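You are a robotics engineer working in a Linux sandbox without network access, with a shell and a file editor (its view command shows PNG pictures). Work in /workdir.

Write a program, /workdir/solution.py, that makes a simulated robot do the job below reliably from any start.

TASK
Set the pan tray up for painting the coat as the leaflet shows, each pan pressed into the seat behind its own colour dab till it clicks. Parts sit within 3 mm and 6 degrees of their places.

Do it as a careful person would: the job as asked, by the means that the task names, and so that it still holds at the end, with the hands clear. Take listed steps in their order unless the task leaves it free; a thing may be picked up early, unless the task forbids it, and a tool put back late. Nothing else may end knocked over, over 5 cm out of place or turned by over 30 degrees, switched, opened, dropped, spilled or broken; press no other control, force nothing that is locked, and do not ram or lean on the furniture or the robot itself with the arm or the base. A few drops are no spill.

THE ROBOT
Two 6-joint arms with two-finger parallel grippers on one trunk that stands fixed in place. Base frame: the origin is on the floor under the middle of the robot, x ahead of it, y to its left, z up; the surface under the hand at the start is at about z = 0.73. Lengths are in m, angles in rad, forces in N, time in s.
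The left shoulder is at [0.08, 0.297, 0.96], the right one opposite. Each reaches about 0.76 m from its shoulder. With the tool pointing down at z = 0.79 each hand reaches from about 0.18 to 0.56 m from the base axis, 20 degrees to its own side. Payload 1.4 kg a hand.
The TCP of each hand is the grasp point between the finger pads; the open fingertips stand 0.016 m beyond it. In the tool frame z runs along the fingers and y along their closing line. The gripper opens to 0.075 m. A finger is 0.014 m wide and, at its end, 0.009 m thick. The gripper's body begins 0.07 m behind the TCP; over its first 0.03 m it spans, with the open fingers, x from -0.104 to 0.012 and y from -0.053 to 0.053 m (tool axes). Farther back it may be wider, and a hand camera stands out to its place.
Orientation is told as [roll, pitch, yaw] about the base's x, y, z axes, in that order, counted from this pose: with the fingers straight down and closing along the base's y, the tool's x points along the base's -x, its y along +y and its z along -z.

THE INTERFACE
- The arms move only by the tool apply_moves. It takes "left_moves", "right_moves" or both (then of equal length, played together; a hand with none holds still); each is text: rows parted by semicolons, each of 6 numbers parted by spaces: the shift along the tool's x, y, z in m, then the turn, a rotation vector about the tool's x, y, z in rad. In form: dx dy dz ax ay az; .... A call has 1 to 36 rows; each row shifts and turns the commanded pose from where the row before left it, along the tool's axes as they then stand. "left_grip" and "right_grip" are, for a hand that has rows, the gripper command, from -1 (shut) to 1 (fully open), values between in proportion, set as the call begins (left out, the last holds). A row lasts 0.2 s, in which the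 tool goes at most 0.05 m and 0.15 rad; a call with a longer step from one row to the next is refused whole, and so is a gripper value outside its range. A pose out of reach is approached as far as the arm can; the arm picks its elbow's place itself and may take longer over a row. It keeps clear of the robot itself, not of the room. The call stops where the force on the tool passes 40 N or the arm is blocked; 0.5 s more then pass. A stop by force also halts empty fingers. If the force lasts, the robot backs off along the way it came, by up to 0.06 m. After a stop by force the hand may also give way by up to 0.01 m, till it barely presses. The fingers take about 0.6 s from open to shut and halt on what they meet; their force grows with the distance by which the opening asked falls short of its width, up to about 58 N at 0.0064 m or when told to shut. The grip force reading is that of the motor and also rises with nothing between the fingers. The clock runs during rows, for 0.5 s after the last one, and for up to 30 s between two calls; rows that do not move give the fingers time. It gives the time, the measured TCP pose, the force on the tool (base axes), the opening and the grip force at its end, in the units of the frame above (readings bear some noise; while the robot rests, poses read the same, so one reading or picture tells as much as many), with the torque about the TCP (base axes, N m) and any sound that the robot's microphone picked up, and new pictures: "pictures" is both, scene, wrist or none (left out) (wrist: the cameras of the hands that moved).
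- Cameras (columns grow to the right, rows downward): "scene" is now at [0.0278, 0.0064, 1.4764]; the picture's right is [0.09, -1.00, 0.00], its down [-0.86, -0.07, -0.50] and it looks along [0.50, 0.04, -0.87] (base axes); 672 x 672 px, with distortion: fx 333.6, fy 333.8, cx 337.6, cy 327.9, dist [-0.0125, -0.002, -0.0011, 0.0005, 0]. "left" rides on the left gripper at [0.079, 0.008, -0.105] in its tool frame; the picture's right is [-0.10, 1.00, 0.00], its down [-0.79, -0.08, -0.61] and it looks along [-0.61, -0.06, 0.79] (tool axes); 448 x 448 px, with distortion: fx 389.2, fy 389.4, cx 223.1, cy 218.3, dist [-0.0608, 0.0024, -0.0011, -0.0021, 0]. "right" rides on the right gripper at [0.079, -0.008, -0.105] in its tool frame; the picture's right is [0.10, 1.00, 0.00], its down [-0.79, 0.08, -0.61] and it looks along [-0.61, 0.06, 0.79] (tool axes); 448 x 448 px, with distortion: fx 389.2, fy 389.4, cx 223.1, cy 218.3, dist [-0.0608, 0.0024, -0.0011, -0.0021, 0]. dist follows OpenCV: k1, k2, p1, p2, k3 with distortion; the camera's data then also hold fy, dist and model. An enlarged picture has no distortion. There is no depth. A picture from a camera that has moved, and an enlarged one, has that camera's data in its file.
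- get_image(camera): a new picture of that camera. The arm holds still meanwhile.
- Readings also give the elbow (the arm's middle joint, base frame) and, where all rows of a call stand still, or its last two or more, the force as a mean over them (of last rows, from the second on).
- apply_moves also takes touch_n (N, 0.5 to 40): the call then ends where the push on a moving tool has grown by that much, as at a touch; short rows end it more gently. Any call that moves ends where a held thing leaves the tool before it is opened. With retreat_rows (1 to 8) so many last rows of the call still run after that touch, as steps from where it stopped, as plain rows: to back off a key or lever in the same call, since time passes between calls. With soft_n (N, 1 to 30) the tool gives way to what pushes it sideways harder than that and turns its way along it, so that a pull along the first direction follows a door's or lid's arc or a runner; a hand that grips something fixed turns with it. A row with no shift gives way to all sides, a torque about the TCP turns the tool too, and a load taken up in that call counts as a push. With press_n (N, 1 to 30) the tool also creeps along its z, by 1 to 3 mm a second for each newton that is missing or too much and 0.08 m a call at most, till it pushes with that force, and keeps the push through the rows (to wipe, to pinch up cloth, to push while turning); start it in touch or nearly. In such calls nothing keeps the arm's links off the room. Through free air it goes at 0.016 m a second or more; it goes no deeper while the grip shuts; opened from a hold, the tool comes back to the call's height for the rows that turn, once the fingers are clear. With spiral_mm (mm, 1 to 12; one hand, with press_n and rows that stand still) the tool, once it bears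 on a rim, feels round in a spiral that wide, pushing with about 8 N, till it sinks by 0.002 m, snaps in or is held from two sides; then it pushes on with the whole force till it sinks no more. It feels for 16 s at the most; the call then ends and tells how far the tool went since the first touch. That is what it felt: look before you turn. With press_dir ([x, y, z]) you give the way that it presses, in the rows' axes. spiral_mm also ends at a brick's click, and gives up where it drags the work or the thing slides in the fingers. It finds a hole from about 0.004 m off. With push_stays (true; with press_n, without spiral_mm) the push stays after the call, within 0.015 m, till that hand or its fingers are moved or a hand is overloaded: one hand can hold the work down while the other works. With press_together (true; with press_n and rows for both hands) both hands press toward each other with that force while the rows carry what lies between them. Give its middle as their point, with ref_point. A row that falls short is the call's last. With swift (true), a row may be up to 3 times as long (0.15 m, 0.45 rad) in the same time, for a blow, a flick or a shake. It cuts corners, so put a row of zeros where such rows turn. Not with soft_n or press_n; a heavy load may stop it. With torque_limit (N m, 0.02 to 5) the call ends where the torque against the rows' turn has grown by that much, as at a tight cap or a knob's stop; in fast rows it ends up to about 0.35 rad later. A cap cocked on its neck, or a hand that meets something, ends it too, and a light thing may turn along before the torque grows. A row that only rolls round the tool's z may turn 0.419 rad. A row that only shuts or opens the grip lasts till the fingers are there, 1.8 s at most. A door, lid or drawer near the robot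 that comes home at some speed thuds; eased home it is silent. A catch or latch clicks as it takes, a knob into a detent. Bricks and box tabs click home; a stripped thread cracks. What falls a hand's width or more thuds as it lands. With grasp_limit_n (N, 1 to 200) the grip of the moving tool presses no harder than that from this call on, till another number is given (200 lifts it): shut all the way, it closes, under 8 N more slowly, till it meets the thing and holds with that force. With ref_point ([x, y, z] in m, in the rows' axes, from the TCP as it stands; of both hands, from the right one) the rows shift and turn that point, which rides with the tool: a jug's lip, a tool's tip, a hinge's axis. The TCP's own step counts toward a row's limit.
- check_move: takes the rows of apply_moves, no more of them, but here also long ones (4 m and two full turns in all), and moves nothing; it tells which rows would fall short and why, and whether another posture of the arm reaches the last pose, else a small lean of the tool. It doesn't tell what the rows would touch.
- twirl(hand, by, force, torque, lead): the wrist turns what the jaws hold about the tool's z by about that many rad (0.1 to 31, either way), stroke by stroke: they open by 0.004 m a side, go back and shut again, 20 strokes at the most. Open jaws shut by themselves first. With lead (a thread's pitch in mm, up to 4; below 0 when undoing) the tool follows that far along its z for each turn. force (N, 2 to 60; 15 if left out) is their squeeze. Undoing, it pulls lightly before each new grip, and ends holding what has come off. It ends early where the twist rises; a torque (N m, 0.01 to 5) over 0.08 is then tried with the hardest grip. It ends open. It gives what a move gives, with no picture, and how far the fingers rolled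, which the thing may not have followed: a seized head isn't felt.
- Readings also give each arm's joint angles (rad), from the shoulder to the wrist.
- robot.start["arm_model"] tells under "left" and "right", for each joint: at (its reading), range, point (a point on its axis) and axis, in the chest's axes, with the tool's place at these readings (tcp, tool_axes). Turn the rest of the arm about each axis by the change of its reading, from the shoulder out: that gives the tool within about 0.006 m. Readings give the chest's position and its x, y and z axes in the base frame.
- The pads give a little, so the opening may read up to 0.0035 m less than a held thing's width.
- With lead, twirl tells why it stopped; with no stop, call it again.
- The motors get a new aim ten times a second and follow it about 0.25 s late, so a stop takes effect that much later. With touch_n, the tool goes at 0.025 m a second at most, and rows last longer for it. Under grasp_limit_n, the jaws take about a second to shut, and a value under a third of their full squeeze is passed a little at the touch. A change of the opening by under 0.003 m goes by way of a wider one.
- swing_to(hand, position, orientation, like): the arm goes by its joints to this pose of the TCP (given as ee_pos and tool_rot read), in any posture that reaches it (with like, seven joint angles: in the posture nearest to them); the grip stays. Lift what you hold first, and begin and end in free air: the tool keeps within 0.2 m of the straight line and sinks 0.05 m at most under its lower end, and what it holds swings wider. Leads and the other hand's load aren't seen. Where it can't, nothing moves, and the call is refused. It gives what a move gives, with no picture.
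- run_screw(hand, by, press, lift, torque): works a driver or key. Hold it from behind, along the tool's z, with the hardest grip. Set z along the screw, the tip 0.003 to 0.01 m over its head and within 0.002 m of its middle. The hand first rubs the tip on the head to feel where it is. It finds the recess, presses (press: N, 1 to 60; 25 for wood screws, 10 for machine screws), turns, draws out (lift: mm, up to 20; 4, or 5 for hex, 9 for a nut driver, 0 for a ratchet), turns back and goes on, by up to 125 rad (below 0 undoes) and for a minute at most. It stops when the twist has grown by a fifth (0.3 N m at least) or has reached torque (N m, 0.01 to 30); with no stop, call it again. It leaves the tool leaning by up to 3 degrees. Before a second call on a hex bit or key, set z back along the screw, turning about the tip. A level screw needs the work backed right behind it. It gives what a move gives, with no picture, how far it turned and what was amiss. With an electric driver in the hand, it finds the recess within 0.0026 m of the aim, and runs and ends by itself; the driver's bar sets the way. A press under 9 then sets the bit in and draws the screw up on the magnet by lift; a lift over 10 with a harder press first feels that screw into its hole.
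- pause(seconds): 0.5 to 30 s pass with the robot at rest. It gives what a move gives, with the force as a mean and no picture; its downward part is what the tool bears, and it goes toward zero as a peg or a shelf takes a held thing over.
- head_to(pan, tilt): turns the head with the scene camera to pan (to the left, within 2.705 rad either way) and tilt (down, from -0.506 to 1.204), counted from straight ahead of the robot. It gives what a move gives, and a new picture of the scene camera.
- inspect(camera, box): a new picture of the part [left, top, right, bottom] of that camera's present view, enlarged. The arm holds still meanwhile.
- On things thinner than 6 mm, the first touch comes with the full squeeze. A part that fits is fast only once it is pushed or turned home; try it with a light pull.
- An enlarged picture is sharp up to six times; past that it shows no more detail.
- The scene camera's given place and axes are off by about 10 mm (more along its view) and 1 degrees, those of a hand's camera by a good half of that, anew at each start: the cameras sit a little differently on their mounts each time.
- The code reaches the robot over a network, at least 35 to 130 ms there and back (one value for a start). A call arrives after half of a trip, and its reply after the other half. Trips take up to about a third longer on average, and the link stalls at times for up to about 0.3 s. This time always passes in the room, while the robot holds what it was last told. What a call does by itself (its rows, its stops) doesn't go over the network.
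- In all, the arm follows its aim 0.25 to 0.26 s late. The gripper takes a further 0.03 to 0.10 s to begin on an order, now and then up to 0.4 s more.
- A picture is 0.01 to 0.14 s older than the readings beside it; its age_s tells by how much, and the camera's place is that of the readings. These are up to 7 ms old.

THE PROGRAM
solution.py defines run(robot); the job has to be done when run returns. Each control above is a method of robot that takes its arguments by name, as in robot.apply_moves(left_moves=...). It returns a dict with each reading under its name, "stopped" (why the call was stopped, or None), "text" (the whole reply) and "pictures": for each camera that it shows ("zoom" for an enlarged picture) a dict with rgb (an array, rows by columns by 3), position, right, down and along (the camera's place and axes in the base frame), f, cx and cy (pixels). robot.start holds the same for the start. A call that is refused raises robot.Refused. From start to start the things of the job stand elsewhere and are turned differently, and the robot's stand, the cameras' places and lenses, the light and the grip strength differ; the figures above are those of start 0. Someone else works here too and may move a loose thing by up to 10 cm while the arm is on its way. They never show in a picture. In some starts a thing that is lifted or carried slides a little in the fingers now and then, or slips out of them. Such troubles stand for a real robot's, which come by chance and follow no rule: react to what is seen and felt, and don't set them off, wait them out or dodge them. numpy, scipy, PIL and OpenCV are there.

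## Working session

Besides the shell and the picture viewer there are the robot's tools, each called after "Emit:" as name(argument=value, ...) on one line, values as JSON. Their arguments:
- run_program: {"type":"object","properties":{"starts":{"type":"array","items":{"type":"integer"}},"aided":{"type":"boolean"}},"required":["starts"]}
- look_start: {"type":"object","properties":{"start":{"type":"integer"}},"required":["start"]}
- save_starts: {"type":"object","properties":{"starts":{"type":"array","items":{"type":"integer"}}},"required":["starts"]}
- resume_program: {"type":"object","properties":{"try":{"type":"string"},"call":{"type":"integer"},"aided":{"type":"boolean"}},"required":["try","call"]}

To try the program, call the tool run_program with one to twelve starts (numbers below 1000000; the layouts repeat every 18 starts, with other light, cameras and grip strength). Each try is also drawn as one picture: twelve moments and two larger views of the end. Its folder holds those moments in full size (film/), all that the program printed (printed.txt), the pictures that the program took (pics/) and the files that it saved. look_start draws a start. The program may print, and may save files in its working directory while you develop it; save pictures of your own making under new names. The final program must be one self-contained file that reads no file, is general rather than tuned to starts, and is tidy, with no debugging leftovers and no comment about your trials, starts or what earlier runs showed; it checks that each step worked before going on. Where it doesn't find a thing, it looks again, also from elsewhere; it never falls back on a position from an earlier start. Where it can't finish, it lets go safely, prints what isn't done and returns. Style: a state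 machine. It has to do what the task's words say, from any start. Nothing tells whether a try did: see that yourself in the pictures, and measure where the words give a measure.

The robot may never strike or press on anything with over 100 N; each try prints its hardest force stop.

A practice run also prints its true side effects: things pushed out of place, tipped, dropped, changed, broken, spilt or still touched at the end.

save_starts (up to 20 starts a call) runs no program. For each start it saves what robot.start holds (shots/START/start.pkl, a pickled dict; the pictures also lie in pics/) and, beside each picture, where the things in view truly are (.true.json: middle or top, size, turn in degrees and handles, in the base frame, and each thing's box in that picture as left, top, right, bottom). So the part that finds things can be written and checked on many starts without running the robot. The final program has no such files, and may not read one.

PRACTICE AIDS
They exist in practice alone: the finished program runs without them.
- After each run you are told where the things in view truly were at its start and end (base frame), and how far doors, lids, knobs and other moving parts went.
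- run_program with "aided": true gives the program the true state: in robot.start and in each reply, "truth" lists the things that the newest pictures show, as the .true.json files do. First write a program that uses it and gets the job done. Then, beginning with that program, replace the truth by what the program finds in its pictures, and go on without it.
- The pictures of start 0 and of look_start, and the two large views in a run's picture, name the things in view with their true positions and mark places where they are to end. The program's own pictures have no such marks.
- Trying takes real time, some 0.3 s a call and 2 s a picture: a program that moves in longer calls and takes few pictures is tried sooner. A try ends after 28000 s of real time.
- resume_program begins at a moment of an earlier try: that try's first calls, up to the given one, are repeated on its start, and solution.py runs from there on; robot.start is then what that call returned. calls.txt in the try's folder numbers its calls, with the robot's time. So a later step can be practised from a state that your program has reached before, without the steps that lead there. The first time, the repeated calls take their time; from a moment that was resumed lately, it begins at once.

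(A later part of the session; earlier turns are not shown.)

```bash
cd /workdir; cat src/p1_geometry.py src/p2*.py
```

```text
"""Sets the pan tray up as its leaflet shows.

The scene camera finds the tray and the parts, a planner picks a hand and a hold for each part
(by way of a free spot on the mat where one hold will not do), and the hand's camera steers the
grasp and the insertion. Lengths are in mm and angles in degrees; a pose is a 4 x 4 matrix.
"""
import copy
import functools
import itertools
import re

import cv2
import numpy as np
from scipy.optimize import linear_sum_assignment
from scipy.spatial import ConvexHull
from scipy.spatial.distance import cdist
from scipy.spatial.transform import Rotation

# ---------------------------------------------------------------------------------- geometry

X, Y, Z = np.eye(3)
norm = np.linalg.norm


def pose(place=(0, 0, 0), turn=(0, 0, 0)):
    """The pose at a place, turned by a rotation vector or matrix."""
    T = np.eye(4)
    T[:3, 3] = place
    T[:3, :3] = turn if np.ndim(turn) == 2 else Rotation.from_rotvec(turn, degrees=True).as_matrix()
    return T


def spin(axis, angle):
    return pose(turn=axis * angle)


def inv(T):
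    return np.linalg.inv(T)


def apply(T, points):
    """Points carried by a pose, or by each of a stack of poses."""
    return points @ np.swapaxes(T[..., :3, :3], -1, -2) + T[..., None, :3, 3]


def gap(A, B):
    """Shift and rotation vector, in the outer frame's axes, that take pose A to pose B."""
    turn = Rotation.from_matrix(B[:3, :3] @ A[:3, :3].T).as_rotvec(degrees=True)
    return np.r_[B[:3, 3] - A[:3, 3], turn]


def moved(T, by):
    """A pose, or each of a stack, after such a shift and turn."""
    T = T.copy()
    turns = Rotation.from_rotvec(by[..., 3:].reshape(-1, 3), degrees=True).as_matrix()
    T[..., :3, :3] = turns.reshape(by.shape[:-1] + (3, 3)) @ T[..., :3, :3]
    T[..., :3, 3] += by[..., :3]
    return T


def raised(T, height):
    return pose(Z * height) @ T


def tilt(T):
    return np.degrees(np.arccos(np.clip(T[..., 2, 2], -1, 1)))


def corners(low, high):
    return np.array(list(itertools.product(*zip(low, high))), float)


def circle(centre, radius, count):
    angle = np.arange(count) * 2 * np.pi / count
    return np.add(centre, radius * np.c_[np.cos(angle), np.sin(angle), 0 * angle])


def hull(points):
    """The planes of the convex solid round some points, repeated to a fixed count."""
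    planes = np.unique(ConvexHull(points).equations.round(6), axis=0)
    return np.resize(planes, (20, 4))


def hidden(points, eye, solids, swell):
    """Which points lie behind one of the convex solids, swollen by so much, as seen from the eye."""
    if not len(solids):
        return np.zeros(len(points), bool)
    solids = np.asarray(solids)
    start = np.einsum("pi,sji->psj", points, solids[..., :3]) + solids[..., 3] - swell
    end = solids[..., :3] @ eye + solids[..., 3] - swell
    cross = start / np.where(start == end, 1e-9, start - end)
    enter = np.where(start >= end, cross, 0).max(2)
    leave = np.where(start < end, cross, 1).min(2)
    return (np.maximum(enter, 0) < np.minimum(leave, 1)).any(1)


class Shape:
    """What a camera can make out of a thing: its edges, its tinted faces and what it hides."""

    def __init__(self, half=(0, 0, 0), step=2.0):
        self.half = np.array(half, float)
        self.step = step
        self.edges = np.zeros((0, 10))      # point, tangent, side from which alone it shows, rounding
        self.lathe = np.zeros((0, 3))       # station on the axis, radius, slope
        self.axis = Z
        self.solids = []
        self.skin = np.zeros((0, 3))        # where its colour shows
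        self.round = False
        self.same = [pose()]                # turns that leave it looking the same
        self.stances = [pose()]             # the ways in which it can lie, the right one first

    def bulk(self):
        """Points all over the outside of the shape."""
        grid = np.array(list(itertools.product(*(np.linspace(-1, 1, int(h / 2.5) + 2) for h in self.half))))
        grid = grid[abs(grid).max(1) == 1]
        if self.round:
            grid[:, :2] *= (abs(grid[:, :2]).max(1) / (norm(grid[:, :2], axis=1) + 1e-9))[:, None]
        return grid * self.half

    def path(self, points, facing=(0, 0, 0), rounding=0):
        points = np.array(points, float)
            count = max(1, int(norm(b - a) / self.step))
            part = (np.arange(count) + 1.0)[:, None] / (count + 1)
            rest = np.tile(np.r_[(b - a) / norm(b - a), facing, rounding], (count, 1))
            self.edges = np.r_[self.edges, np.c_[a + part * (b - a), rest]]

    def frame(self, centre, half_x, half_y, facing=0, rounding=0):
        """A level rectangle; facing 1 or -1 shows each side from outside or inside only."""
        for out, along in ((X * half_x, Y * half_y), (Y * half_y, X * half_x)):
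            for side in (1, -1):
                middle = np.add(centre, side * out)
                self.path([middle - along, middle + along], facing * side * out / norm(out), rounding)

    def slab(self, centre, half_y, profile, pieces):
        """A plate from the right half of its outline in x and z, and that of its convex pieces."""
        def faces(points):
            return [np.insert(np.array(points, float), 1, side * half_y, axis=1) + centre for side in (-1, 1)]
        outline = faces(profile + [(-x, z) for x, z in profile[::-1]] + profile[:1])
        for points in outline + list(np.stack(outline, 1)[:-1]):
            self.path(points)
        for piece in pieces:
            right, left = (np.concatenate(faces([(side * x, z) for x, z in piece])) for side in (1, -1))
            self.solids += [hull(np.r_[right, left])] if min(piece)[0] == 0 else [hull(right), hull(left)]

    def ring(self, centre, radius, facing=0):
        out = circle((0, 0, 0), 1, int(2 * np.pi * radius / self.step))
        self.edges = np.r_[self.edges, np.c_[centre + radius * out, np.cross(Z, out), facing * out, np.zeros(len(out))]]

    def turned(self, axis, profile):
        """The outline of a round body from its profile of (station, radius)."""
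        self.axis = axis
        for a, b in zip(np.array(profile, float), profile[1:]):
            count = max(1, int((b[0] - a[0]) / self.step))
            part = (np.arange(count) + 1.0)[:, None] / (count + 1)
            slope = np.full(count, (b[1] - a[1]) / (b[0] - a[0]))
            self.lathe = np.r_[self.lathe, np.c_[a + part * (b - a), slope]]

    def sunk(self, depth):
        """The same shape with its foot hidden in a seat."""
        shape = copy.copy(self)
        shape.edges = self.edges[self.edges[:, 2] > depth - self.half[2]]
        return shape

    def holding(self, things):
        """The same shape, partly hidden by things that are set into it, as (pose, shape)."""
        shape = copy.copy(self)
        shape.solids = self.solids + [planes @ inv(T) - (0, 0, 0, 1.2) for T, thing in things for planes in thing.solids]
        return shape

    def seen_from(self, eye):
        """Points and tangents of the edges that show from an eye in the shape's own frame."""
        edges = self.edges.copy()
        sight = eye - edges[:, :3]
        facing = (sight * edges[:, 6:9]).sum(1) / norm(sight, axis=1)
        up = np.cross(edges[:, 3:6], sight)
        edges[:, :3] += up * (edges[:, 9] * np.sign(up[:, 2]) / (norm(up, axis=1) + 1e-9))[:, None]
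        edges = edges[(facing > 0.1) | ~edges[:, 6:9].any(1)]
        found = [edges[~hidden(edges[:, :3], eye, self.solids, -0.2), :6]]
        across = eye - self.axis * (eye @ self.axis)
        station, radius, slope = self.lathe.T[:, :, None]
        cos = (radius + slope * (eye @ self.axis - station)) / (norm(across) + 1e-9)
        across /= norm(across) + 1e-9
        for side in (1, -1):
            out = cos * across + side * np.sqrt(abs(1 - cos ** 2)) * np.cross(self.axis, across)
            tangent = (self.axis + slope * out) / np.hypot(1, slope)
            found.append(np.c_[station * self.axis + radius * out, tangent][abs(cos[:, 0]) < 0.9])
        found = np.concatenate(found)
        return found[:, :3], found[:, 3:]


class Cup(Shape):
    """A round vessel with a rounded lip."""

    def __init__(self, radius, height, wall, floor, lip):
        super().__init__((radius, radius, height / 2))
        self.wall, self.floor = wall, floor - height / 2
        self.lip = lip                      # the radius and height of the lip's core
        self.round = True
        self.ring(Z * (0.7 - height / 2), radius - 0.3)
        self.turned(Z, [(-height / 2, radius), (height / 2, radius)])
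        self.solids = [hull(np.r_[circle(Z * height / 2, radius, 18), circle(Z * (0.7 - height / 2), radius - 0.3, 18)])]
        self.skin = circle((0, 0, 0), radius * 0.7, 12)
        self.same = [spin(Z, yaw) for yaw in range(0, 360, 15)]
        self.stances += [spin(X, 90), spin(X, 180)]

    def seen_from(self, eye):
        radius, _, top = self.half
        out = circle((0, 0, 0), 1, int(2 * np.pi * radius / self.step))
        along = np.cross(Z, out)
        lip = out * self.lip[0] + Z * self.lip[1]
        grazing = np.cross(along, eye - lip)
        grazing /= norm(grazing, axis=1)[:, None]
        found = [np.hstack(super().seen_from(eye))]
        for normals in (grazing, -grazing):
            clear = (normals[:, 2] > -0.3) & ((eye[2] > top) | (out @ eye > radius))
            found.append(np.c_[lip + normals * self.wall / 2, along][clear])
        if eye[2] > top:
            floor = out * (radius - self.wall) + Z * self.floor
            mouth = floor + (eye - floor) * (top - self.floor) / (eye[2] - self.floor)
            found.append(np.c_[floor, along][norm(mouth[:, :2], axis=1) < radius - self.wall - 0.5])
        return np.hsplit(np.concatenate(found), 2)
# ------------------------------------------------------------------ the things and their places

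MAT_TOP, MAT_THICKNESS = 738.0, 8.0
ROBOT_FRONT = 172.0                         # the edge of the plate that carries the arms
PLATE = 11.0                                # the tray's floor over the mat
SEATS = [(x, 108.0 - 37 * k) for x in (68.0, 4.0) for k in range(5)]    # the back row first
DAB_BEFORE_SEAT = 27.5
RINGS = [(67.9, -98.1), (7.9, -98.1), (-60.1, -98.1)]
SLOT, FIXED_REST = (-64.2, 52.1), (-64.2, -21.9)
NOTCH, NOTCH_FLOOR = 14.0, 16.0
BRUSH_MIDDLE = 24.1
# Blocks in the frame of the tray or the mat: x, y, half length, half width, top.
ON_TRAY = [(0, 0, 100, 135, PLATE), (*SEATS[2], 21, 91, PLATE + 3.5), (*SEATS[7], 21, 91, PLATE + 3.5),
           (4, -98, 88, 30, PLATE + 4.7), (*SLOT, 30.6, 8, PLATE + 5.6), (*FIXED_REST, 27, 4, PLATE + 24)]
BRUSH_STANDS = [(x, y) for x in (-124, -64) for y in (-217, -287)]
ON_MAT = [(40, -200, 260, 637, -MAT_THICKNESS), (-10, 0, 170, 350, 0), (20, -295, 31, 8, 6)]
ON_MAT += [(x, y, 12.5, 4, 8) for x, y in BRUSH_STANDS]
POSTS = [(x + side * 9, y, 3.5, 4, 16) for x, y in BRUSH_STANDS for side in (1, -1)]
# Lightness and chroma against the mat.
WHITE, STEEL, BLACK = (0.9, 0.01, 0.03, -0.04), (-0.2, 0.04, 0.01, -0.05), (-0.8, 0.03, 0, -0.03)
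TEAL, BLUE, YELLOW = (0.1, -0.15, 0.1, 0.05), (-0.3, -0.3, -0.14, 0.44), (0.15, 0.75, 0.42, -1.17)


def add_rest(shape, centre):
    outer, inner = [(26.9, 11.4), (22.35, 11.4), (19.4, 7.6), (19.4, 3.6)], [(8.6, 3.6), (8.6, 7.6), (5.75, 11.4)]
    shape.slab(centre, 3.9, [(26.9, -12)] + outer + inner,
               [[(0, -12), (26.9, -12), (26.9, 3.6)], [(0, 3.6)] + inner, [(26.9, 3.6)] + outer])


def tray_shape():
    shape = Shape((100, 135, 35), step=4.0)
    walls = [(seat, 17.3, 12.45, 3.45, -1) for seat in SEATS]
    walls += [(seat, 21.0, 91.1, 3.45, 1) for seat in (SEATS[2], SEATS[7])]
    walls += [(SLOT, 27.5, 4.6, 5.6, -1), (SLOT, 30.6, 8.0, 5.6, 1)]
    for place, half_x, half_y, height, facing in walls:
        shape.frame((*place, PLATE + height), half_x, half_y)
        if half_y > 5:
            shape.frame((*place, PLATE), half_x, half_y, facing)
    for place, bore in zip(RINGS, (19.43, 19.43, 26.43)):
        for radius, facing in ((bore, -1), (bore + 3.55, 1)):
            shape.ring((*place, PLATE + 4.7), radius)
            shape.ring((*place, PLATE), radius, facing)
    add_rest(shape, (*FIXED_REST, PLATE + 12))
    shape.frame((0, 0, PLATE - 3), 97, 132, -1, rounding=3)
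    return shape


def pan_shape(painted):
    shape = Shape((17, 12, 7))
    shape.slab((0, 0, 0), 12, [(17, -3.85), (17, 7)], [])
    shape.frame((0, 0, -7), 14, 9)
    shape.solids = [hull(np.r_[corners((-17, -12, -3.85), (17, 12, 7)), corners((-14, -9, -7), (14, 9, 7))])]
    if painted:
        shape.frame((0, 0, 7.1), 15.55, 10.55)
    shape.skin = np.array([(x, y, 7.0) for x in (-11, 0, 11) for y in (-6, 0, 6)])
    shape.same.append(spin(Z, 180))
    shape.stances += [spin(X, 90), spin(X, 180), spin(Y, 90)]
    return shape


def rest_shape():
    shape = Shape((27, 4, 12))
    add_rest(shape, (0, 0, 0))
    shape.skin = np.array([(x, 0, z) for x in range(-24, 25, 8) for z in (-6, 2)], float)
    shape.same.append(spin(Z, 180))
    shape.stances += [spin(X, 90), spin(X, 180)]
    return shape


def brush_shape():
    shape = Shape((80, 5, 5))
    butt = [(-77 - 3 * np.cos(angle), 3.1 * np.sin(angle)) for angle in np.linspace(0, np.pi / 2, 9)]
    shape.turned(X, butt + [(-58, 4.93), (40, 4.93), (59, 3.7), (66, 4), (79, 0.8)])
    for station, radius in ((40, 5), (59.5, 3.7)):
        hoop = circle((0, 0, station), radius, 20)[:, ::-1]
        for a, b in zip(hoop, np.roll(hoop, 1, axis=0)):
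            shape.path([a, b], (a + b) * (0, 1, 1) / (2 * radius))
    shape.solids = [hull(corners((-76, -3, -3), (76, 3, 3)))]
    shape.skin = np.outer(np.arange(-76, 40, 6), X)
    shape.same = [spin(X, roll + flip) for flip in (0, 180) for roll in (0, 10, -10, 20, -20)]
    return shape


def stands_shape():
    shape = Shape()
    horn = [(11.85, 0), (11.85, 15.5), (8.2, 15.5), (5.4, 11.6), (5.4, 8)]
    for x, y in BRUSH_STANDS:
        shape.slab((x, y, 0), 3.9, horn, [[(0, 0), (11.85, 0), (11.85, 8)], horn])
    return shape


def hand_shape(opening):
    """The fingers and the gripper's body in the tool frame."""
    shape = Shape()
    for side in (1, -1):
        def spot(x, out, z):
            return x, side * (opening / 2 + out), z
        shape.path([spot(8.2, 1.67, 11.2), spot(8.4, 6.18, -15.1), spot(8.6, 22.57, -54.9)])
        if opening > 60:
            shape.path([spot(-2.8, -1.46, 11.2), spot(-41.1, 0.95, -28.9)])
        levels = [[spot(x, out, z) for x in (8.5, back) for out in (inner, outer)] for z, back, inner, outer
                  in ((15, -3, -1, 1.5), (-15, -28, 0, 6.2), (-70, -80, 0, 29))]
        shape.solids += [hull(levels[0] + levels[1]), hull(levels[1] + levels[2])]
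    shape.solids.append(hull(corners((-104, -53, -100), (10, 53, -66))))
    return shape


TRAY, REST, BRUSH = tray_shape(), rest_shape(), brush_shape()
PAN, BLANK_PAN = pan_shape(True), pan_shape(False)      # white paint makes no edge in its pan
DIPPER, DISH = Cup(19, 30, 1.5, 2, (18.75, 14.05)), Cup(26, 18, 3.15, 4, (24.4, 7.4))
STANDS = stands_shape()
MAT = Shape((170, 350, 0), step=6.0)
MAT.frame((-10, 0, 0), 170, 350)
TRAY_ON_MAT = Shape(step=8.0)               # as much as a picture of the whole table shows
TRAY_ON_MAT.frame((-10, 0, 0), 170, 350)
TRAY_ON_MAT.frame((0, 0, PLATE - 2), 100, 135)
LEAFLET = Shape((4, 210, 150), step=5.0)    # from the middle of its foot, z up along the sheet
LEAFLET.path([(0, 210, 120), (0, 210, 0), (0, -210, 0), (0, -210, 120)])
LEAFLET_SLANT = 25.0
SHEET = hull(corners((0, -210, 0), (1, 210, 300)))
```

```bash
cd /workdir; cat src/p3*.py
```

```text
# ------------------------------------------------------------------------------------ vision

SURE = 0.55                                 # the share of a thing's edges that must show in a picture


class View:
    """A picture with its camera: pose in the world, lens, and the things that block its sight."""

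    def __init__(self, picture, camera=None):
        self.rgb = picture["rgb"]
        self.smooth = cv2.GaussianBlur(self.rgb.astype(np.float32), (0, 0), 0.6)
        self.size = np.array(self.rgb.shape[1::-1])
        self.focal = np.array([picture["f"], picture.get("fy", picture["f"])])
        self.centre = np.array([picture["cx"], picture["cy"]])
        self.lens = picture.get("dist", np.zeros(5))
        u, _, v = np.linalg.svd(np.c_[picture["right"], picture["down"], picture["along"]])
        self.told = pose(1000 * np.array(picture["position"]), u @ v)
        self.camera = self.told if camera is None else camera
        self.blocks = []                    # (pose in the camera's frame, shape)
        self.strokes = None
        self.covered = np.zeros(self.size[::-1] // 2, np.uint8)     # where things have been found, at half size
        self.open = np.ones(self.size[::-1] // 2, np.float32)       # and where they may still be
        self.grey = np.full(3, 98.0)

    def hide(self, things):
        """Tells which things, as (pose, shape), may block the sight from now on."""
        self.blocks = [(inv(self.camera) @ T, shape) for T, shape in things]

    def project(self, points):
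        local = (points - self.camera[:3, 3]) @ self.camera[:3, :3]
        flat = local[..., :2] / np.maximum(local[..., 2:], 10)
        if self.lens.any():
            k1, k2, p1, p2, k3 = self.lens
            r = np.minimum((flat * flat).sum(-1, keepdims=True), 2.5)
            flat = flat * (1 + r * (k1 + r * (k2 + r * k3)) + 2 * flat @ [[p2], [p1]]) + r * (p2, p1)
        return flat * self.focal + self.centre

    def box_round(self, point, half):
        middle = self.project(point).clip(half, self.size - half)
        return [int(edge) for edge in np.r_[middle - half, middle + half]]

    def slopes(self, points):
        """Pixels per mm that points move in the picture along each world axis."""
        axes = self.camera[:3, :3].T
        local = ((points - self.camera[:3, 3]) @ axes.T)[..., None]
        depth = np.maximum(local[..., 2:, :], 10)
        return self.focal[:, None] * (axes[:2] - local[..., :2, :] / depth * axes[2]) / depth

    def shows(self, points, border=4):
        """Which world points lie in the picture and are not behind a known thing."""
        pixels = self.project(points)
        clear = ((pixels >= border) & (pixels < self.size - 1 - border)).all(1)
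        for T, shape in self.blocks:
            back = inv(self.camera @ T)
            clear[clear] = ~hidden(apply(back, points[clear]), inv(T)[:3, 3], shape.solids, 1.0)
        return clear

    def outline(self, shape, T, whole=False):
        """The edges of a shape that show: own-frame points, pixels and normals in the picture."""
        eye = (inv(T) @ self.camera)[:3, 3]
        points, tangents = shape.seen_from(eye)
        if not whole:
            clear = self.shows(apply(T, points))
            points, tangents = points[clear], tangents[clear]
        pixels = self.project(apply(T, points))
        along = self.project(apply(T, points + 0.1 * tangents)) - pixels
        normals = along[:, ::-1] * (-1, 1) / (norm(along, axis=1)[:, None] + 1e-12)
        # An edge that runs away from the eye keeps fewer of its points.
        broadside = norm(np.cross(tangents, eye - points), axis=1) / norm(eye - points, axis=1)
        kept = np.diff(np.cumsum(np.minimum(1.2 * broadside, 1)).astype(int), prepend=0) > 0
        return points[kept], pixels[kept], normals[kept]

    def share(self, shape, T):
        """How much of a shape's outline the picture shows."""
        return self.shows(apply(T, self.outline(shape, T, whole=True)[0])).mean()

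    def sample(self, pixels, image=None):
        pixels = np.asarray(pixels, np.float32)
        return cv2.remap(self.smooth if image is None else image, pixels[..., 0], pixels[..., 1],
                         cv2.INTER_CUBIC, borderMode=cv2.BORDER_REPLICATE)

    def colour(self, points):
        return np.median(self.sample(self.project(points)[None])[0], axis=0)

    def tones(self, colours):
        """Lightness and chroma against the mat's colour, which cancels the light."""
        ratio = np.log(np.maximum(colours, 4) / self.grey)
        return np.concatenate([ratio.mean(-1, keepdims=True), ratio - ratio.mean(-1, keepdims=True)], -1)

    def erase(self, shape, T):
        """Takes a thing that is accounted for out of the search for others."""
        pixels = np.round(self.outline(shape, T)[1] / 2 - 0.25).astype(np.int32)
        if len(pixels) and len(shape.skin):
            for image, value in [(self.covered, 1)] + [(strokes, -0.05) for strokes in self.stroke_maps()]:
                cv2.fillConvexPoly(image, cv2.convexHull(pixels), value)
        for strokes, pixel in itertools.product(self.stroke_maps(), pixels):
            cv2.circle(strokes, pixel, 1, 0, -1)

    def erase_unchanged(self, earlier):
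        """Keeps the search to what differs from an earlier picture, or lay under a loose thing then."""
        now, then = (view.tones(halved(view.smooth)) for view in (self, earlier))
        changed = (cv2.blur(norm(now - then, axis=2), (3, 3)) > 0.12) | earlier.covered
        self.open = cv2.dilate(changed, np.ones((5, 5))).astype(np.float32)
        self.strokes = [np.minimum(strokes, strokes * self.open) for strokes in self.stroke_maps()]

    def edges_near(self, pixels, normals, reach):
        """For each pixel, how far along its normal the likeliest edge lies, and how sure it is."""
        steps = np.arange(-reach - 1, reach + 1.01, 0.5)
        across = pixels[:, None] + normals[:, None] * steps[:, None]
        along = normals[:, None, ::-1] * (-1, 1)
        profile = sum(self.sample(across + k * along) for k in (-2, -1, 0, 1, 2)) / 5
        rise = norm(profile[:, 2:] - profile[:, :-2], axis=2) / np.sqrt(3)
        before, peak, after = rise[:, :-2], rise[:, 1:-1], rise[:, 2:]
        merit = np.sqrt(peak) * np.exp(-0.5 * (steps[2:-2] / (0.6 * reach)) ** 2)
        merit *= (peak >= before) & (peak > after) & (peak > 1.5)
        best = np.arange(len(pixels)), merit.argmax(1)
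        bend = np.minimum(before[best] - 2 * peak[best] + after[best], -1e-6)
        offset = steps[2:-2][best[1]] + np.clip((before[best] - after[best]) / bend / 4, -.5, .5)
        return offset, (merit[best] > 0) * np.minimum(peak[best] / 6, 1)

    def stroke_maps(self):
        """How much each spot looks like an edge, at half size, for eight directions of the normal."""
        if self.strokes is None:
            dx, dy = (cv2.Sobel(self.smooth, cv2.CV_32F, *d) / 8 for d in ((1, 0), (0, 1)))
            xx, xy, yy = (dx * dx).mean(2), (dx * dy).mean(2), (dy * dy).mean(2)
            total = xx + yy + 1e-3
            self.strokes = []
            for angle in np.arange(8) * np.pi / 8:
                cos, sin = float(np.cos(angle)), float(np.sin(angle))
                share = (xx * cos ** 2 + 2 * xy * cos * sin + yy * sin ** 2) / total
                stroke = halved(total / (total + 16) * share * share * share)
                near, wide = (cv2.GaussianBlur(stroke, (0, 0), blur) for blur in (0.6, 4))
                self.strokes.append(near - 0.7 * wide)
        return self.strokes


def halved(image):
    return cv2.resize(image, None, fx=0.5, fy=0.5, interpolation=cv2.INTER_AREA)


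def directions(normals):
    """Which of the eight stroke maps suits each normal."""
    return np.round(np.arctan2(normals[:, 1], normals[:, 0]) * 8 / np.pi).astype(int) % 8


def window_mean(maps, pixels, reach):
    """The mean, over pixels and their half-size maps, of the square windows round them."""
    total = np.zeros((2 * reach + 1, 2 * reach + 1), np.float32)
    for image, (u, v) in zip(maps, (np.round(pixels / 2 - 0.25).astype(int) - reach).tolist()):
        piece = image[max(v, 0):max(v + 2 * reach + 1, 0), max(u, 0):max(u + 2 * reach + 1, 0)]
        top, left = max(-v, 0), max(-u, 0)
        total[top:top + piece.shape[0], left:left + piece.shape[1]] += piece
    return total / max(len(pixels), 1)


def slide(view, shape, T, reach, depth=1.0, tint=None, count=1):
    """Slides a shape's outline over the picture by up to reach mm: the best (merit, pose) pairs.

    depth weighs a change of height against a level shift; tint is a map of the shape's colour.
    """
    points, pixels, normals = view.outline(shape, T, whole=tint is not None)
    if len(pixels) < 12:
        return []
    every = slice(None, None, len(pixels) // (200 if tint is None else 70) + 1)
    middle = norm(pixels - pixels.mean(0), axis=1).argmin()
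    anchor = apply(T, points[[middle]])[0]
    scale = norm(view.slopes(anchor)) / 2.8
    radius = int(reach * scale) + 1
    merit = window_mean([view.stroke_maps()[way] for way in directions(normals[every])], pixels[every], radius)
    if tint is not None:
        spots = view.project(apply(T, shape.skin))
        merit += 0.25 * window_mean([tint] * len(spots), spots, radius)
    found = []
    for _ in range(count):
        _, best, _, at = cv2.minMaxLoc(merit)
        cv2.circle(merit, at, int(8 * scale), -1, -1)
        point, target = anchor.copy(), pixels[middle] + 2 * (np.array(at) - radius)
        for _ in range(2):
            slopes = view.slopes(point)
            loose = (slopes * (1, 1, depth ** 2 + 1e-4)).T
            point += loose @ np.linalg.solve(slopes @ loose, target - view.project(point))
        found.append((best, pose(point - anchor, np.eye(3)) @ T))
    return found


def fit(views, shape, T, spread, prior=None, reaches=(5, 4, 3, 2, 1.5, 1.5), frame=np.eye(3)):
    """Draws a shape's edges onto those in the pictures, held to a prior pose by its spread.

    Gives the pose, the share of its edges that the pictures bear out, and the pose's spread.
    """
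    prior = T if prior is None else prior
    axes = np.kron(np.eye(2), frame) / spread
    stiffness = axes @ axes.T
    for reach in reaches:
        pairs = []
        for view in views:
            points, pixels, normals = view.outline(shape, T)
            if len(points):
                offset, sure = view.edges_near(pixels, normals, reach)
                pairs.append((view, points, pixels + normals * offset[:, None], normals, sure))
        if sum(len(pair[1]) for pair in pairs) < 12:
            return T, 0.0, np.array(spread, float)
        sure = np.concatenate([pair[4] for pair in pairs])
        for _ in range(3):
            rows, misses = [], []
            for view, points, targets, normals, _ in pairs:
                world = apply(T, points)
                pull = np.einsum("pi,pij->pj", normals, view.slopes(world))
                rows.append(np.c_[pull, np.radians(np.cross(world - T[:3, 3], pull))])
                misses.append(((targets - view.project(world)) * normals).sum(1))
            rows, misses = np.concatenate(rows), np.concatenate(misses)
            weights = sure / (1 + (misses / (0.4 * reach)) ** 2) ** 2
            knowledge = rows.T @ (rows * weights[:, None]) + stiffness
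            T = moved(T, np.linalg.solve(knowledge, rows.T @ (weights * misses)
                                         + stiffness @ gap(T, prior)))
    support = np.mean(sure / (1 + (misses / 1.0) ** 4))
    return T, support, np.sqrt(np.diag(inv(knowledge)))


def swarm_search(view, shape, T, spread, frame):
    """A few poses round T whose edges lie on those of the picture: a swarm of poses closes in on them."""
    points, _, normals = view.outline(shape, T)
    if len(points) < 12:
        return []
    every = slice(None, None, len(points) // 100 + 1)
    points, ways = points[every], directions(normals[every])
    middle = apply(T, points.mean(0)[None])[0]
    random = np.random.default_rng(0)
    swarm = np.zeros((1, 6))
    for count, scatter, blur, kept in ((4000, 1.0, 2.0, 80), (25, 0.3, 1.2, 50), (25, 0.12, 0.6, 30), (25, 0.05, 0.3, 150)):
        swarm = (swarm[:, None] + scatter * random.standard_normal((len(swarm), count, 6))).reshape(-1, 6)
        steps = (swarm * spread).reshape(-1, 2, 3) @ frame.T
        poses = np.tile(np.eye(4), (len(swarm), 1, 1))
        poses[:, :3, :3] = Rotation.from_rotvec(steps[:, 1], degrees=True).as_matrix()
        poses[:, :3, 3] = middle + steps[:, 0] - poses[:, :3, :3] @ middle
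        poses = poses @ T
        maps = np.array([cv2.GaussianBlur(strokes, (0, 0), blur) for strokes in view.stroke_maps()])
        cells = (view.project(apply(poses, points)) / 2 + 0.25).clip(0, view.size / 2 - 1).astype(int)
        merit = maps[ways, cells[..., 1], cells[..., 0]].mean(1)
        best = np.argsort(0.004 * merit.max() * (swarm ** 2).sum(1) - merit)[:kept]
        swarm, poses = swarm[best], poses[best]
    found = []
    for T in poses:
        if len(found) < 3 and all(norm(gap(T, other)) > 2 for other in found):
            found.append(T)
    return found


def locate(view, shape, prior, spread, frame=np.eye(3), enough=0.88):
    """Like fit, for a shape that may lie some way off. The spread counts along the axes of frame."""
    def likelihood(result):
        return result[1] - 0.006 * norm(gap(prior, result[0]) @ np.kron(np.eye(2), frame) / spread) ** 2

    best = fit([view], shape, prior, spread, frame=frame)
    for centre, share in ((prior, 1.0), (None, 0.3)):
        if best[1] < enough:
            starts = swarm_search(view, shape, best[0] if centre is None else centre, share * np.array(spread), frame)
            best = max([best] + [fit([view], shape, T, spread, prior, frame=frame) for T in starts], key=likelihood)
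    return best


def unlike(tones, tone):
    """How far tones lie from a thing's own, in units of what light and gloss can do to it."""
    chroma = norm(tones[..., 1:] - tone[1:], axis=-1) / (0.06 + 0.25 * norm(tone[1:]))
    return np.hypot(chroma, (tones[..., 0] - tone[0]) / 0.5)
```

```bash
cd /workdir; cat src/p4*.py
```

```text
# ------------------------------------------------------------------------------- the work place

TIPS = np.array([pose()] + [pose(turn=axis * angle) for axis in circle((0, 0, 0), 1, 12) for angle in range(4, 33, 4)])


class Part:
    """A loose thing: how it looks, where it lies (T, None while unknown) and where it belongs."""

    def __init__(self, name, shape, tone, seat, depth):
        self.name, self.shape, self.tone = name, shape, np.array(tone)
        self.look = BLANK_PAN if shape is PAN and unlike(self.tone, np.array(WHITE)) < 1.5 else shape
        self.seat = seat                    # its place in the tray's frame
        self.goal = None                    # and in the world
        self.depth = depth                  # how far it sinks past the rim of its seat
        self.bulk = shape.bulk() * ((1, 0, 1) if shape is BRUSH else 1)
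        self.T = None
        self.home = False
        self.clicked = self.fast = False    # a pan: whether it has clicked in, and no catch has let go since
        self.crooked = 0                    # how far it looked turned from its goal
        self.tries = self.relays = 0
        self.failed = []                    # (arm, tool pose) of the holds that did not work
        self.sought = []                    # the places where a hand's camera did not find it
        self.post = None                    # (arm, tool pose) from which it was seen in its seat

    def off_goal(self, T):
        """The least shift and turn that take a pose of the part to its goal."""
        return gap(T, likest(self.shape, self.goal, T))

    def sits(self, T, leeway=1):
        """Whether a pose of the part is that in its seat, as near as a camera tells."""
        off = self.off_goal(T) / leeway
        return norm(off[:2]) < 1.8 and abs(off[2]) < 2.8 and norm(off[3:]) < 3.8


def likest(shape, T, other):
    """Among the poses that look the same as T, the one turned least from another."""
    if shape.round or shape is BRUSH:
        turn = (inv(T) @ other)[:3, :3]
        a, b = (0, 1) if shape.round else (1, 2)
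        return T @ spin(shape.axis, np.degrees(np.arctan2(turn[b, a] - turn[a, b], turn[a, a] + turn[b, b])))
    return max((T @ same for same in shape.same), key=lambda S: np.sum(S[:3, :3] * other[:3, :3]))


def levelled(shape, T):
    """The nearest pose in which a shape lies flat."""
    if shape is BRUSH:
        return pose(T[:3, 3], Z * np.degrees(np.arctan2(T[1, 0], T[0, 0])))
    up = T[2, :3]
    if shape.round:
        flat = Z * np.sign(up[2]) if abs(up[2]) > 0.7 else up * (1, 1, 0)
    else:
        flat = np.where(abs(up) == abs(up).max(), up, 0)
    turn = Rotation.align_vectors([Z], [T[:3, :3] @ flat / norm(flat)])[0]
    return pose(T[:3, 3], turn.as_matrix() @ T[:3, :3])


def attitudes(shape, tumbled):
    """The turns in which a search tries a shape."""
    if shape is BRUSH:
        return [] if tumbled else [spin(Z, yaw) for yaw in range(2, 362, 4)]
    if shape.round and not tumbled:
        return [pose()] + [spin(Z, yaw) @ spin(X, 20) for yaw in range(0, 360, 45)]
    return [spin(Z, yaw) @ stance for stance in (shape.stances[1:] if tumbled else shape.stances[:1])
            for yaw in range(0, 360 if abs(stance[2, 2]) < 0.5 else 1 if shape.round else 180, 15)]


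class World:
    """The tray, the leaflet and the parts, as the cameras have found them."""

    def __init__(self, tray, leaflet, dabs):
        self.mat, self.tray, self.leaflet = tray, None, leaflet

        def part(name, shape, tone, place, floor, depth, yaw=0):
            return Part(name, shape, tone, pose((*place, floor + shape.half[2]), Z * yaw), depth)

        self.parts = [part(f"pan {k % 5 + 1} of the {('back', 'front')[k // 5]} row", PAN, dab, seat, PLATE, 3.5)
                      for k, (seat, dab) in enumerate(zip(SEATS, dabs))]
        self.parts += [part(f"{name} dipper", DIPPER, STEEL, ring, PLATE, 4.7)
                       for name, ring in zip(("back", "front"), RINGS)]
        self.rest = part("brush rest", REST, BLACK, SLOT, PLATE, 5.6)
        self.parts += [part("mixing dish", DISH, TEAL, RINGS[2], PLATE, 4.7), self.rest]
        self.parts += [part(f"{name} brush", BRUSH, tone, (SLOT[0] + side * NOTCH, BRUSH_MIDDLE),
                            PLATE + NOTCH_FLOOR, 5, 90)
                       for name, tone, side in (("blue", BLUE, 1), ("yellow", YELLOW, -1))]
        self.put_tray(tray)

    def put_tray(self, tray):
        """Notes where the tray is, with the seats and what sits in them."""
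        self.tray = tray
        for part in self.parts:
            part.goal = tray @ part.seat
            if part.home:
                part.T = part.goal

    def floor(self, points):
        """The height of the table, the mat or the tray under some points."""
        heights = np.full(len(points), -MAT_THICKNESS)
        for frame, blocks in ((self.mat, ON_MAT), (self.tray, ON_TRAY)):
            x, y, _ = apply(inv(frame), points).T
            for middle_x, middle_y, half_x, half_y, top in blocks:
                heights[(abs(x - middle_x) <= half_x) & (abs(y - middle_y) <= half_y) & (heights < top)] = top
        return MAT_TOP + heights

    def obstacles(self, but=None):
        """All that a hand must keep clear of, as (pose, half size, whether round); table and mat come first."""
        found = [(frame @ pose((x, y, top - 50)), (half_x, half_y, 50), False)
                 for frame, blocks in ((self.mat, ON_MAT + POSTS), (self.tray, ON_TRAY))
                 for x, y, half_x, half_y, top in blocks]
        found += [(part.T, part.shape.half, part.shape.round)
                  for part in self.parts if part is not but and part.T is not None]
        found += [(self.leaflet @ pose((30, 0, 150)), (35, 215, 160), False),
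                  (self.leaflet @ spin(Y, -LEAFLET_SLANT) @ pose((100, 0, 75)), (35, 215, 75), False),  # its stand
                  (self.mat @ pose((430, 740, 200)), (300, 300, 600), False),       # the shelf
                  (pose((0, 0, 825)), (ROBOT_FRONT, 430, 17), False)]
        return found + [(pose((60, y, 930)), (62, 62, 90), True) for y in (-300, 300)]

    def misfit(self, view, part, T):
        """How little the colour seen at a pose is that of the part."""
        spots = apply(T, part.shape.skin)
        spots = spots[view.shows(spots)]
        if len(spots) < 3:
            return 1.0
        tone, eye = view.tones(view.colour(spots)), view.camera[:3, 3] - T[:3, 3]
        if part.shape is PAN and eye @ T[:3, 2] < 0.13 * norm(eye):         # its paint does not show
            return 0.7 + unlike(tone, np.array(WHITE) - (0.3, 0, 0, 0)) / 2
        return unlike(tone, part.tone)

    def rise(self, part, T, footprint=1.0):
        """How far a pose, or each of a stack, must go up for the part to just touch what is under it."""
        under, points = apply(T, footprint * part.bulk), apply(T, part.bulk)
        return (self.floor(under.reshape(-1, 3)).reshape(under.shape[:-1]) - points[..., 2]).max(-1)

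    def uneven(self, part, T):
        """Whether a part at this pose lies on or near a step, where it may be tipped."""
        return np.ptp(self.floor(apply(T, 1.2 * part.bulk))) > 0

    def on_tray(self, T):
        return (abs((inv(self.tray) @ T)[:2, 3]) < TRAY.half[:2] + 10).all()

    def laid(self, part, T):
        """A pose put down on what is under it, and levelled unless it is plainly tipped."""
        flat = levelled(part.shape, T)
        T = flat if part.shape is BRUSH or norm(gap(T, flat)[3:]) < 6 else T
        return raised(T, self.rise(part, T, 0.85))

    def settle(self, view, part, T, thorough):
        """Fits a pose near T in which the part lies level or tipped over an edge: (pose, support)."""
        results = []
        for tipping in (False, True):
            S, sight = T, T[:3, 3] - view.camera[:3, 3]
            for reaches in ((4, 3, 2), (2, 1.5)):
                S = levelled(part.shape, S)
                if tipping:
                    tips = pose(S[:3, 3]) @ TIPS @ pose(turn=S[:3, :3])
                    S = tips[self.rise(part, tips).argmin()]
                footprint = 1 if tipping or part.shape is BRUSH else 0.2
                for _ in range(3):
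                    S = pose(0.8 * sight * self.rise(part, S, footprint) / sight[2]) @ S
                lean = 3 if tipping else 0.3
                spread = (4, 4, 0.7, lean, lean, 8)
                S, support, _ = fit([view], part.shape, S, spread, reaches=reaches)
            if thorough:
                S, support, _ = locate(view, part.shape, S, spread)
            results.append((S, support - 0.03 * max(self.rise(part, S, 0.75) - 2, 0)))
            if part.shape is BRUSH or support < 0.3 or not self.uneven(part, S):
                break
        return max(results, key=lambda result: result[1])

    def sightings(self, view, parts, tumbled):
        """Places in a picture where one of these parts, all of one shape, may lie."""
        shape = parts[0].shape
        tones = [part.tone for part in parts] + ([np.array(WHITE)] if tumbled and shape is PAN else [])
        seen = view.tones(halved(view.smooth))
        tint = np.max([np.exp(-unlike(seen, tone) ** 2 / 2) for tone in tones], axis=0).astype(np.float32) * view.open
        tinted = cv2.erode(tint, np.ones((2, 2))) > 0.5
        turns = [raised(turn, -apply(turn, parts[0].bulk)[:, 2].min()) for turn in attitudes(shape, tumbled)]
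        rough = []
        for x, y in itertools.product(range(-150, 400, 150), range(-680, 400, 150)):
            tile = self.mat @ pose((x, y, 0))
            pixels = view.project(apply(tile, corners((-70, -70, 0), (70, 70, 20))))
            (left, top), (right, bottom) = np.clip([pixels.min(0), pixels.max(0)], 0, view.size).astype(int) // 2
            if tinted[top:bottom, left:right].any():
                for turn in turns:
                    rough += slide(view, shape, tile @ turn, 90, 0, tint, 1 + len(parts) // 2)
        chosen = []
        for _, T in sorted(rough, key=lambda pair: -pair[0]):
            close = sum(norm(T[:3, 3] - other[:3, 3]) < 14 for other in chosen)
            if close < 3 and self.on_table(view, T):
                chosen.append(T)
                if len(chosen) == 3 * len(parts) + 8:
                    break

        def rated(T, thorough):
            T, support = self.settle(view, parts[0], T, thorough)
            merit = slide(view, shape, T, 0, 0, tint)[0][0]
            unlikely = 0.1 * round(tilt(T) / 90)
            return (0.6 * support + 0.7 * merit) * min(1, view.share(shape, T) + 0.2) - unlikely, view, T

        found = [rated(slide(view, shape, T, 6, 0, tint)[0][1], False) for T in chosen]
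        best = []
        for quality, _, T in sorted(found, key=lambda item: -item[0]):
            new = all(norm(gap(likest(shape, T, other), other)) > 10 for other in best)
            if new and quality > 0.45 and min(self.misfit(view, part, T) for part in parts) < 3:
                best.append(T)
        return found + [rated(T, True) for T in best[:len(parts) + 2]]

    def on_table(self, view, T):
        """Whether a pose is on the table, and what shows there is not a drawing on the leaflet."""
        x, y, _ = (inv(self.mat) @ T)[:3, 3]
        place, eye = (inv(self.leaflet) @ np.array([T, view.camera]))[:, :3, 3]
        return -230 < x < 480 and y < 440 and not hidden(place[None], eye, [SHEET], 8)[0]

    def follow_tray(self, views):
        """Finds the tray again, in case that it has been shifted."""
        tries = [self.tray] + [T for yaw in range(-20, 21, 4) for _, T in slide(views[0], TRAY, self.tray @ spin(Z, yaw), 120, 0)]
        T, support, _ = max((fit(views, TRAY, T, (5, 5, 0.01, 0.01, 0.01, 3)) for T in tries), key=lambda result: result[1])
        if support > 0.5 and norm(gap(self.tray, T)) > 1.5:
            self.put_tray(pose((*T[:2, 3], MAT_TOP), Z * gap(pose(), T)[5]))

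    def search(self, views):
        """Looks all over the pictures for the parts whose place is not known."""
        known = [(part.shape, part.T) for part in self.parts if part.T is not None]
        for view, thing in itertools.product(views, [(TRAY, self.tray), (MAT, self.mat), (STANDS, self.mat)] + known):
            view.erase(*thing)
        pans, dippers, others = self.parts[:10], self.parts[10:12], self.parts[12:]
        for group in [pans] + [[part] for part in others] + [dippers]:
            missing = [part for part in group if part.T is None]
            ways = (False, True) if any(part.tries for part in missing) else (False,) if missing else ()
            found = [item for view in views for tumbled in ways for item in self.sightings(view, missing, tumbled)]
            for enough in (0.72, 0.52):
                self.assign(views, [part for part in missing if part.T is None], found, enough)

    def track(self, views, part):
        """Checks that a part is still at its last place. One that was in its seat is only doubted."""
        views = [view for view in views if view.shows(apply(part.T, part.bulk)).all()]
        for view in views:
            view.hide([(other.T, other.shape) for other in self.parts if other is not part and other.T is not None])
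            look = part.look.sunk(part.depth) if part.home else part.look
            T, support, _ = locate(view, look, part.T, (4, 4, 0.3, 1, 1, 3), enough=0.7)
            there = support > SURE and self.misfit(view, part, T) < 2.3
            view.hide([])
            if there and part.home:
                part.home = norm(part.off_goal(T)[:2]) < 2.5
            elif there:
                part.T = T
            if there:
                return
        if views:
            part.T, part.home = part.T if part.post else None, False

    def assign(self, views, parts, found, enough):
        """Gives each part the sighting that suits it best."""
        taken = [part.T for part in self.parts if part.T is not None]
        distinct = []
        for quality, view, T in sorted(found, key=lambda item: -item[0]):
            suits = [quality - 0.03 * self.misfit(view, part, T) ** 2
                     - 0.1 * sum(norm(T[:2, 3] - place) < 15 for place in part.sought) for part in parts]
            if max(suits, default=0) > enough and all(norm(T[:3, 3] - other[:3, 3]) > 15 for other in taken):
                taken.append(T)
                distinct.append((suits, T))
        worth = np.array([suits for suits, _ in distinct]).reshape(len(distinct), len(parts)) - enough
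        for row, column in zip(*linear_sum_assignment(np.maximum(worth, 0), maximize=True)):
            if worth[row, column] > 0:
                parts[column].T = distinct[row][1]
                for view in views:
                    view.erase(parts[column].shape, parts[column].T)


def find_tray(view):
    """The tray's rough pose from a picture of the whole table."""
    rough = [pair for x in (350, 500) for y in (-100, 50, 200) for yaw in (-8, -4, 0, 4, 8)
             for pair in slide(view, TRAY_ON_MAT, pose((x, y, MAT_TOP), Z * yaw), 100, 0)]
    fits = [fit([view], TRAY_ON_MAT, T, (20, 20, 15, 1.5, 1.5, 4))
            for _, T in sorted(rough, key=lambda pair: -pair[0])[:5]]
    return max(fits, key=lambda result: result[1])[0]


def refine_tray(views, rough):
    """The tray's pose and its support, from enlarged pictures."""
    sight = rough[:3, 3] - views[0].camera[:3, 3]
    places = [rough[:3, 3] + sight * (MAT_TOP + height - rough[2, 3]) / sight[2] for height in range(-40, 41, 10)]
    starts = [pair for place in places for yaw in range(-8, 9, 2)
              for pair in slide(views[0], TRAY, pose(place, Z * yaw), 110, 0)]
    near = [locate(views[0], TRAY, T, (3, 3, 8, 1.2, 1.2, 1), enough=0.92)[0]
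            for _, T in sorted(starts, key=lambda pair: -pair[0])[:5]]
    return max((fit(views, TRAY, T, (20, 20, 15, 1.5, 1.5, 2))[:2] for T in near), key=lambda result: result[1])


def take_light(view, tray):
    """Notes the mat's colour in a picture."""
    spots = apply(tray, np.array([(x, y, 0) for x in range(-165, 160, 15) for y in range(-340, 341, 20)
                                  if abs(x) > 110 or abs(y) > 145]))
    spots = spots[view.shows(spots)]
    if len(spots) > 10:
        view.grey = view.colour(spots)


def find_mount(view, mount, opening):
    """The camera's pose in the tool frame, from the fingers in its picture, or None."""
    hand, tool = hand_shape(opening), view.camera @ inv(mount)
    starts = [T for depth in range(-24, 25, 3) for _, T in slide(view, hand, pose(depth * view.camera[:3, 2]) @ tool, 24)]
    T, support, _ = max((fit([view], hand, T, (5, 5, 5, 0.6, 0.6, 0.6), tool, (8, 6, 4, 3, 2, 1.5)) for T in starts),
                        key=lambda result: result[1])
    return inv(T) @ view.camera if support > 0.8 else None


def find_leaflet(views, tray):
    rough = [pair for view in views for yaw in np.arange(-14, 15, 1.0)
             for pair in slide(view, LEAFLET, tray @ pose((220, 0, -MAT_THICKNESS), Z * yaw)
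                               @ spin(Y, LEAFLET_SLANT), 90, 0, count=2)]
    starts = [T for _, T in sorted(rough, key=lambda pair: -pair[0]) if (inv(tray) @ T)[0, 3] > 175][:12]
    fits = [fit(views, LEAFLET, T, (10, 10, 0.3, 0.3, 2, 3)) for T in starts]
    return max(fits, key=lambda result: result[1])[0]


def read_dabs(view, tray):
    patch = np.array([(x - DAB_BEFORE_SEAT, y, PLATE) for x in (-1, 0, 1) for y in (-3, 0, 3, 6)])
    return [view.tones(view.colour(apply(tray, patch + (*seat, 0)))) for seat in SEATS]
```

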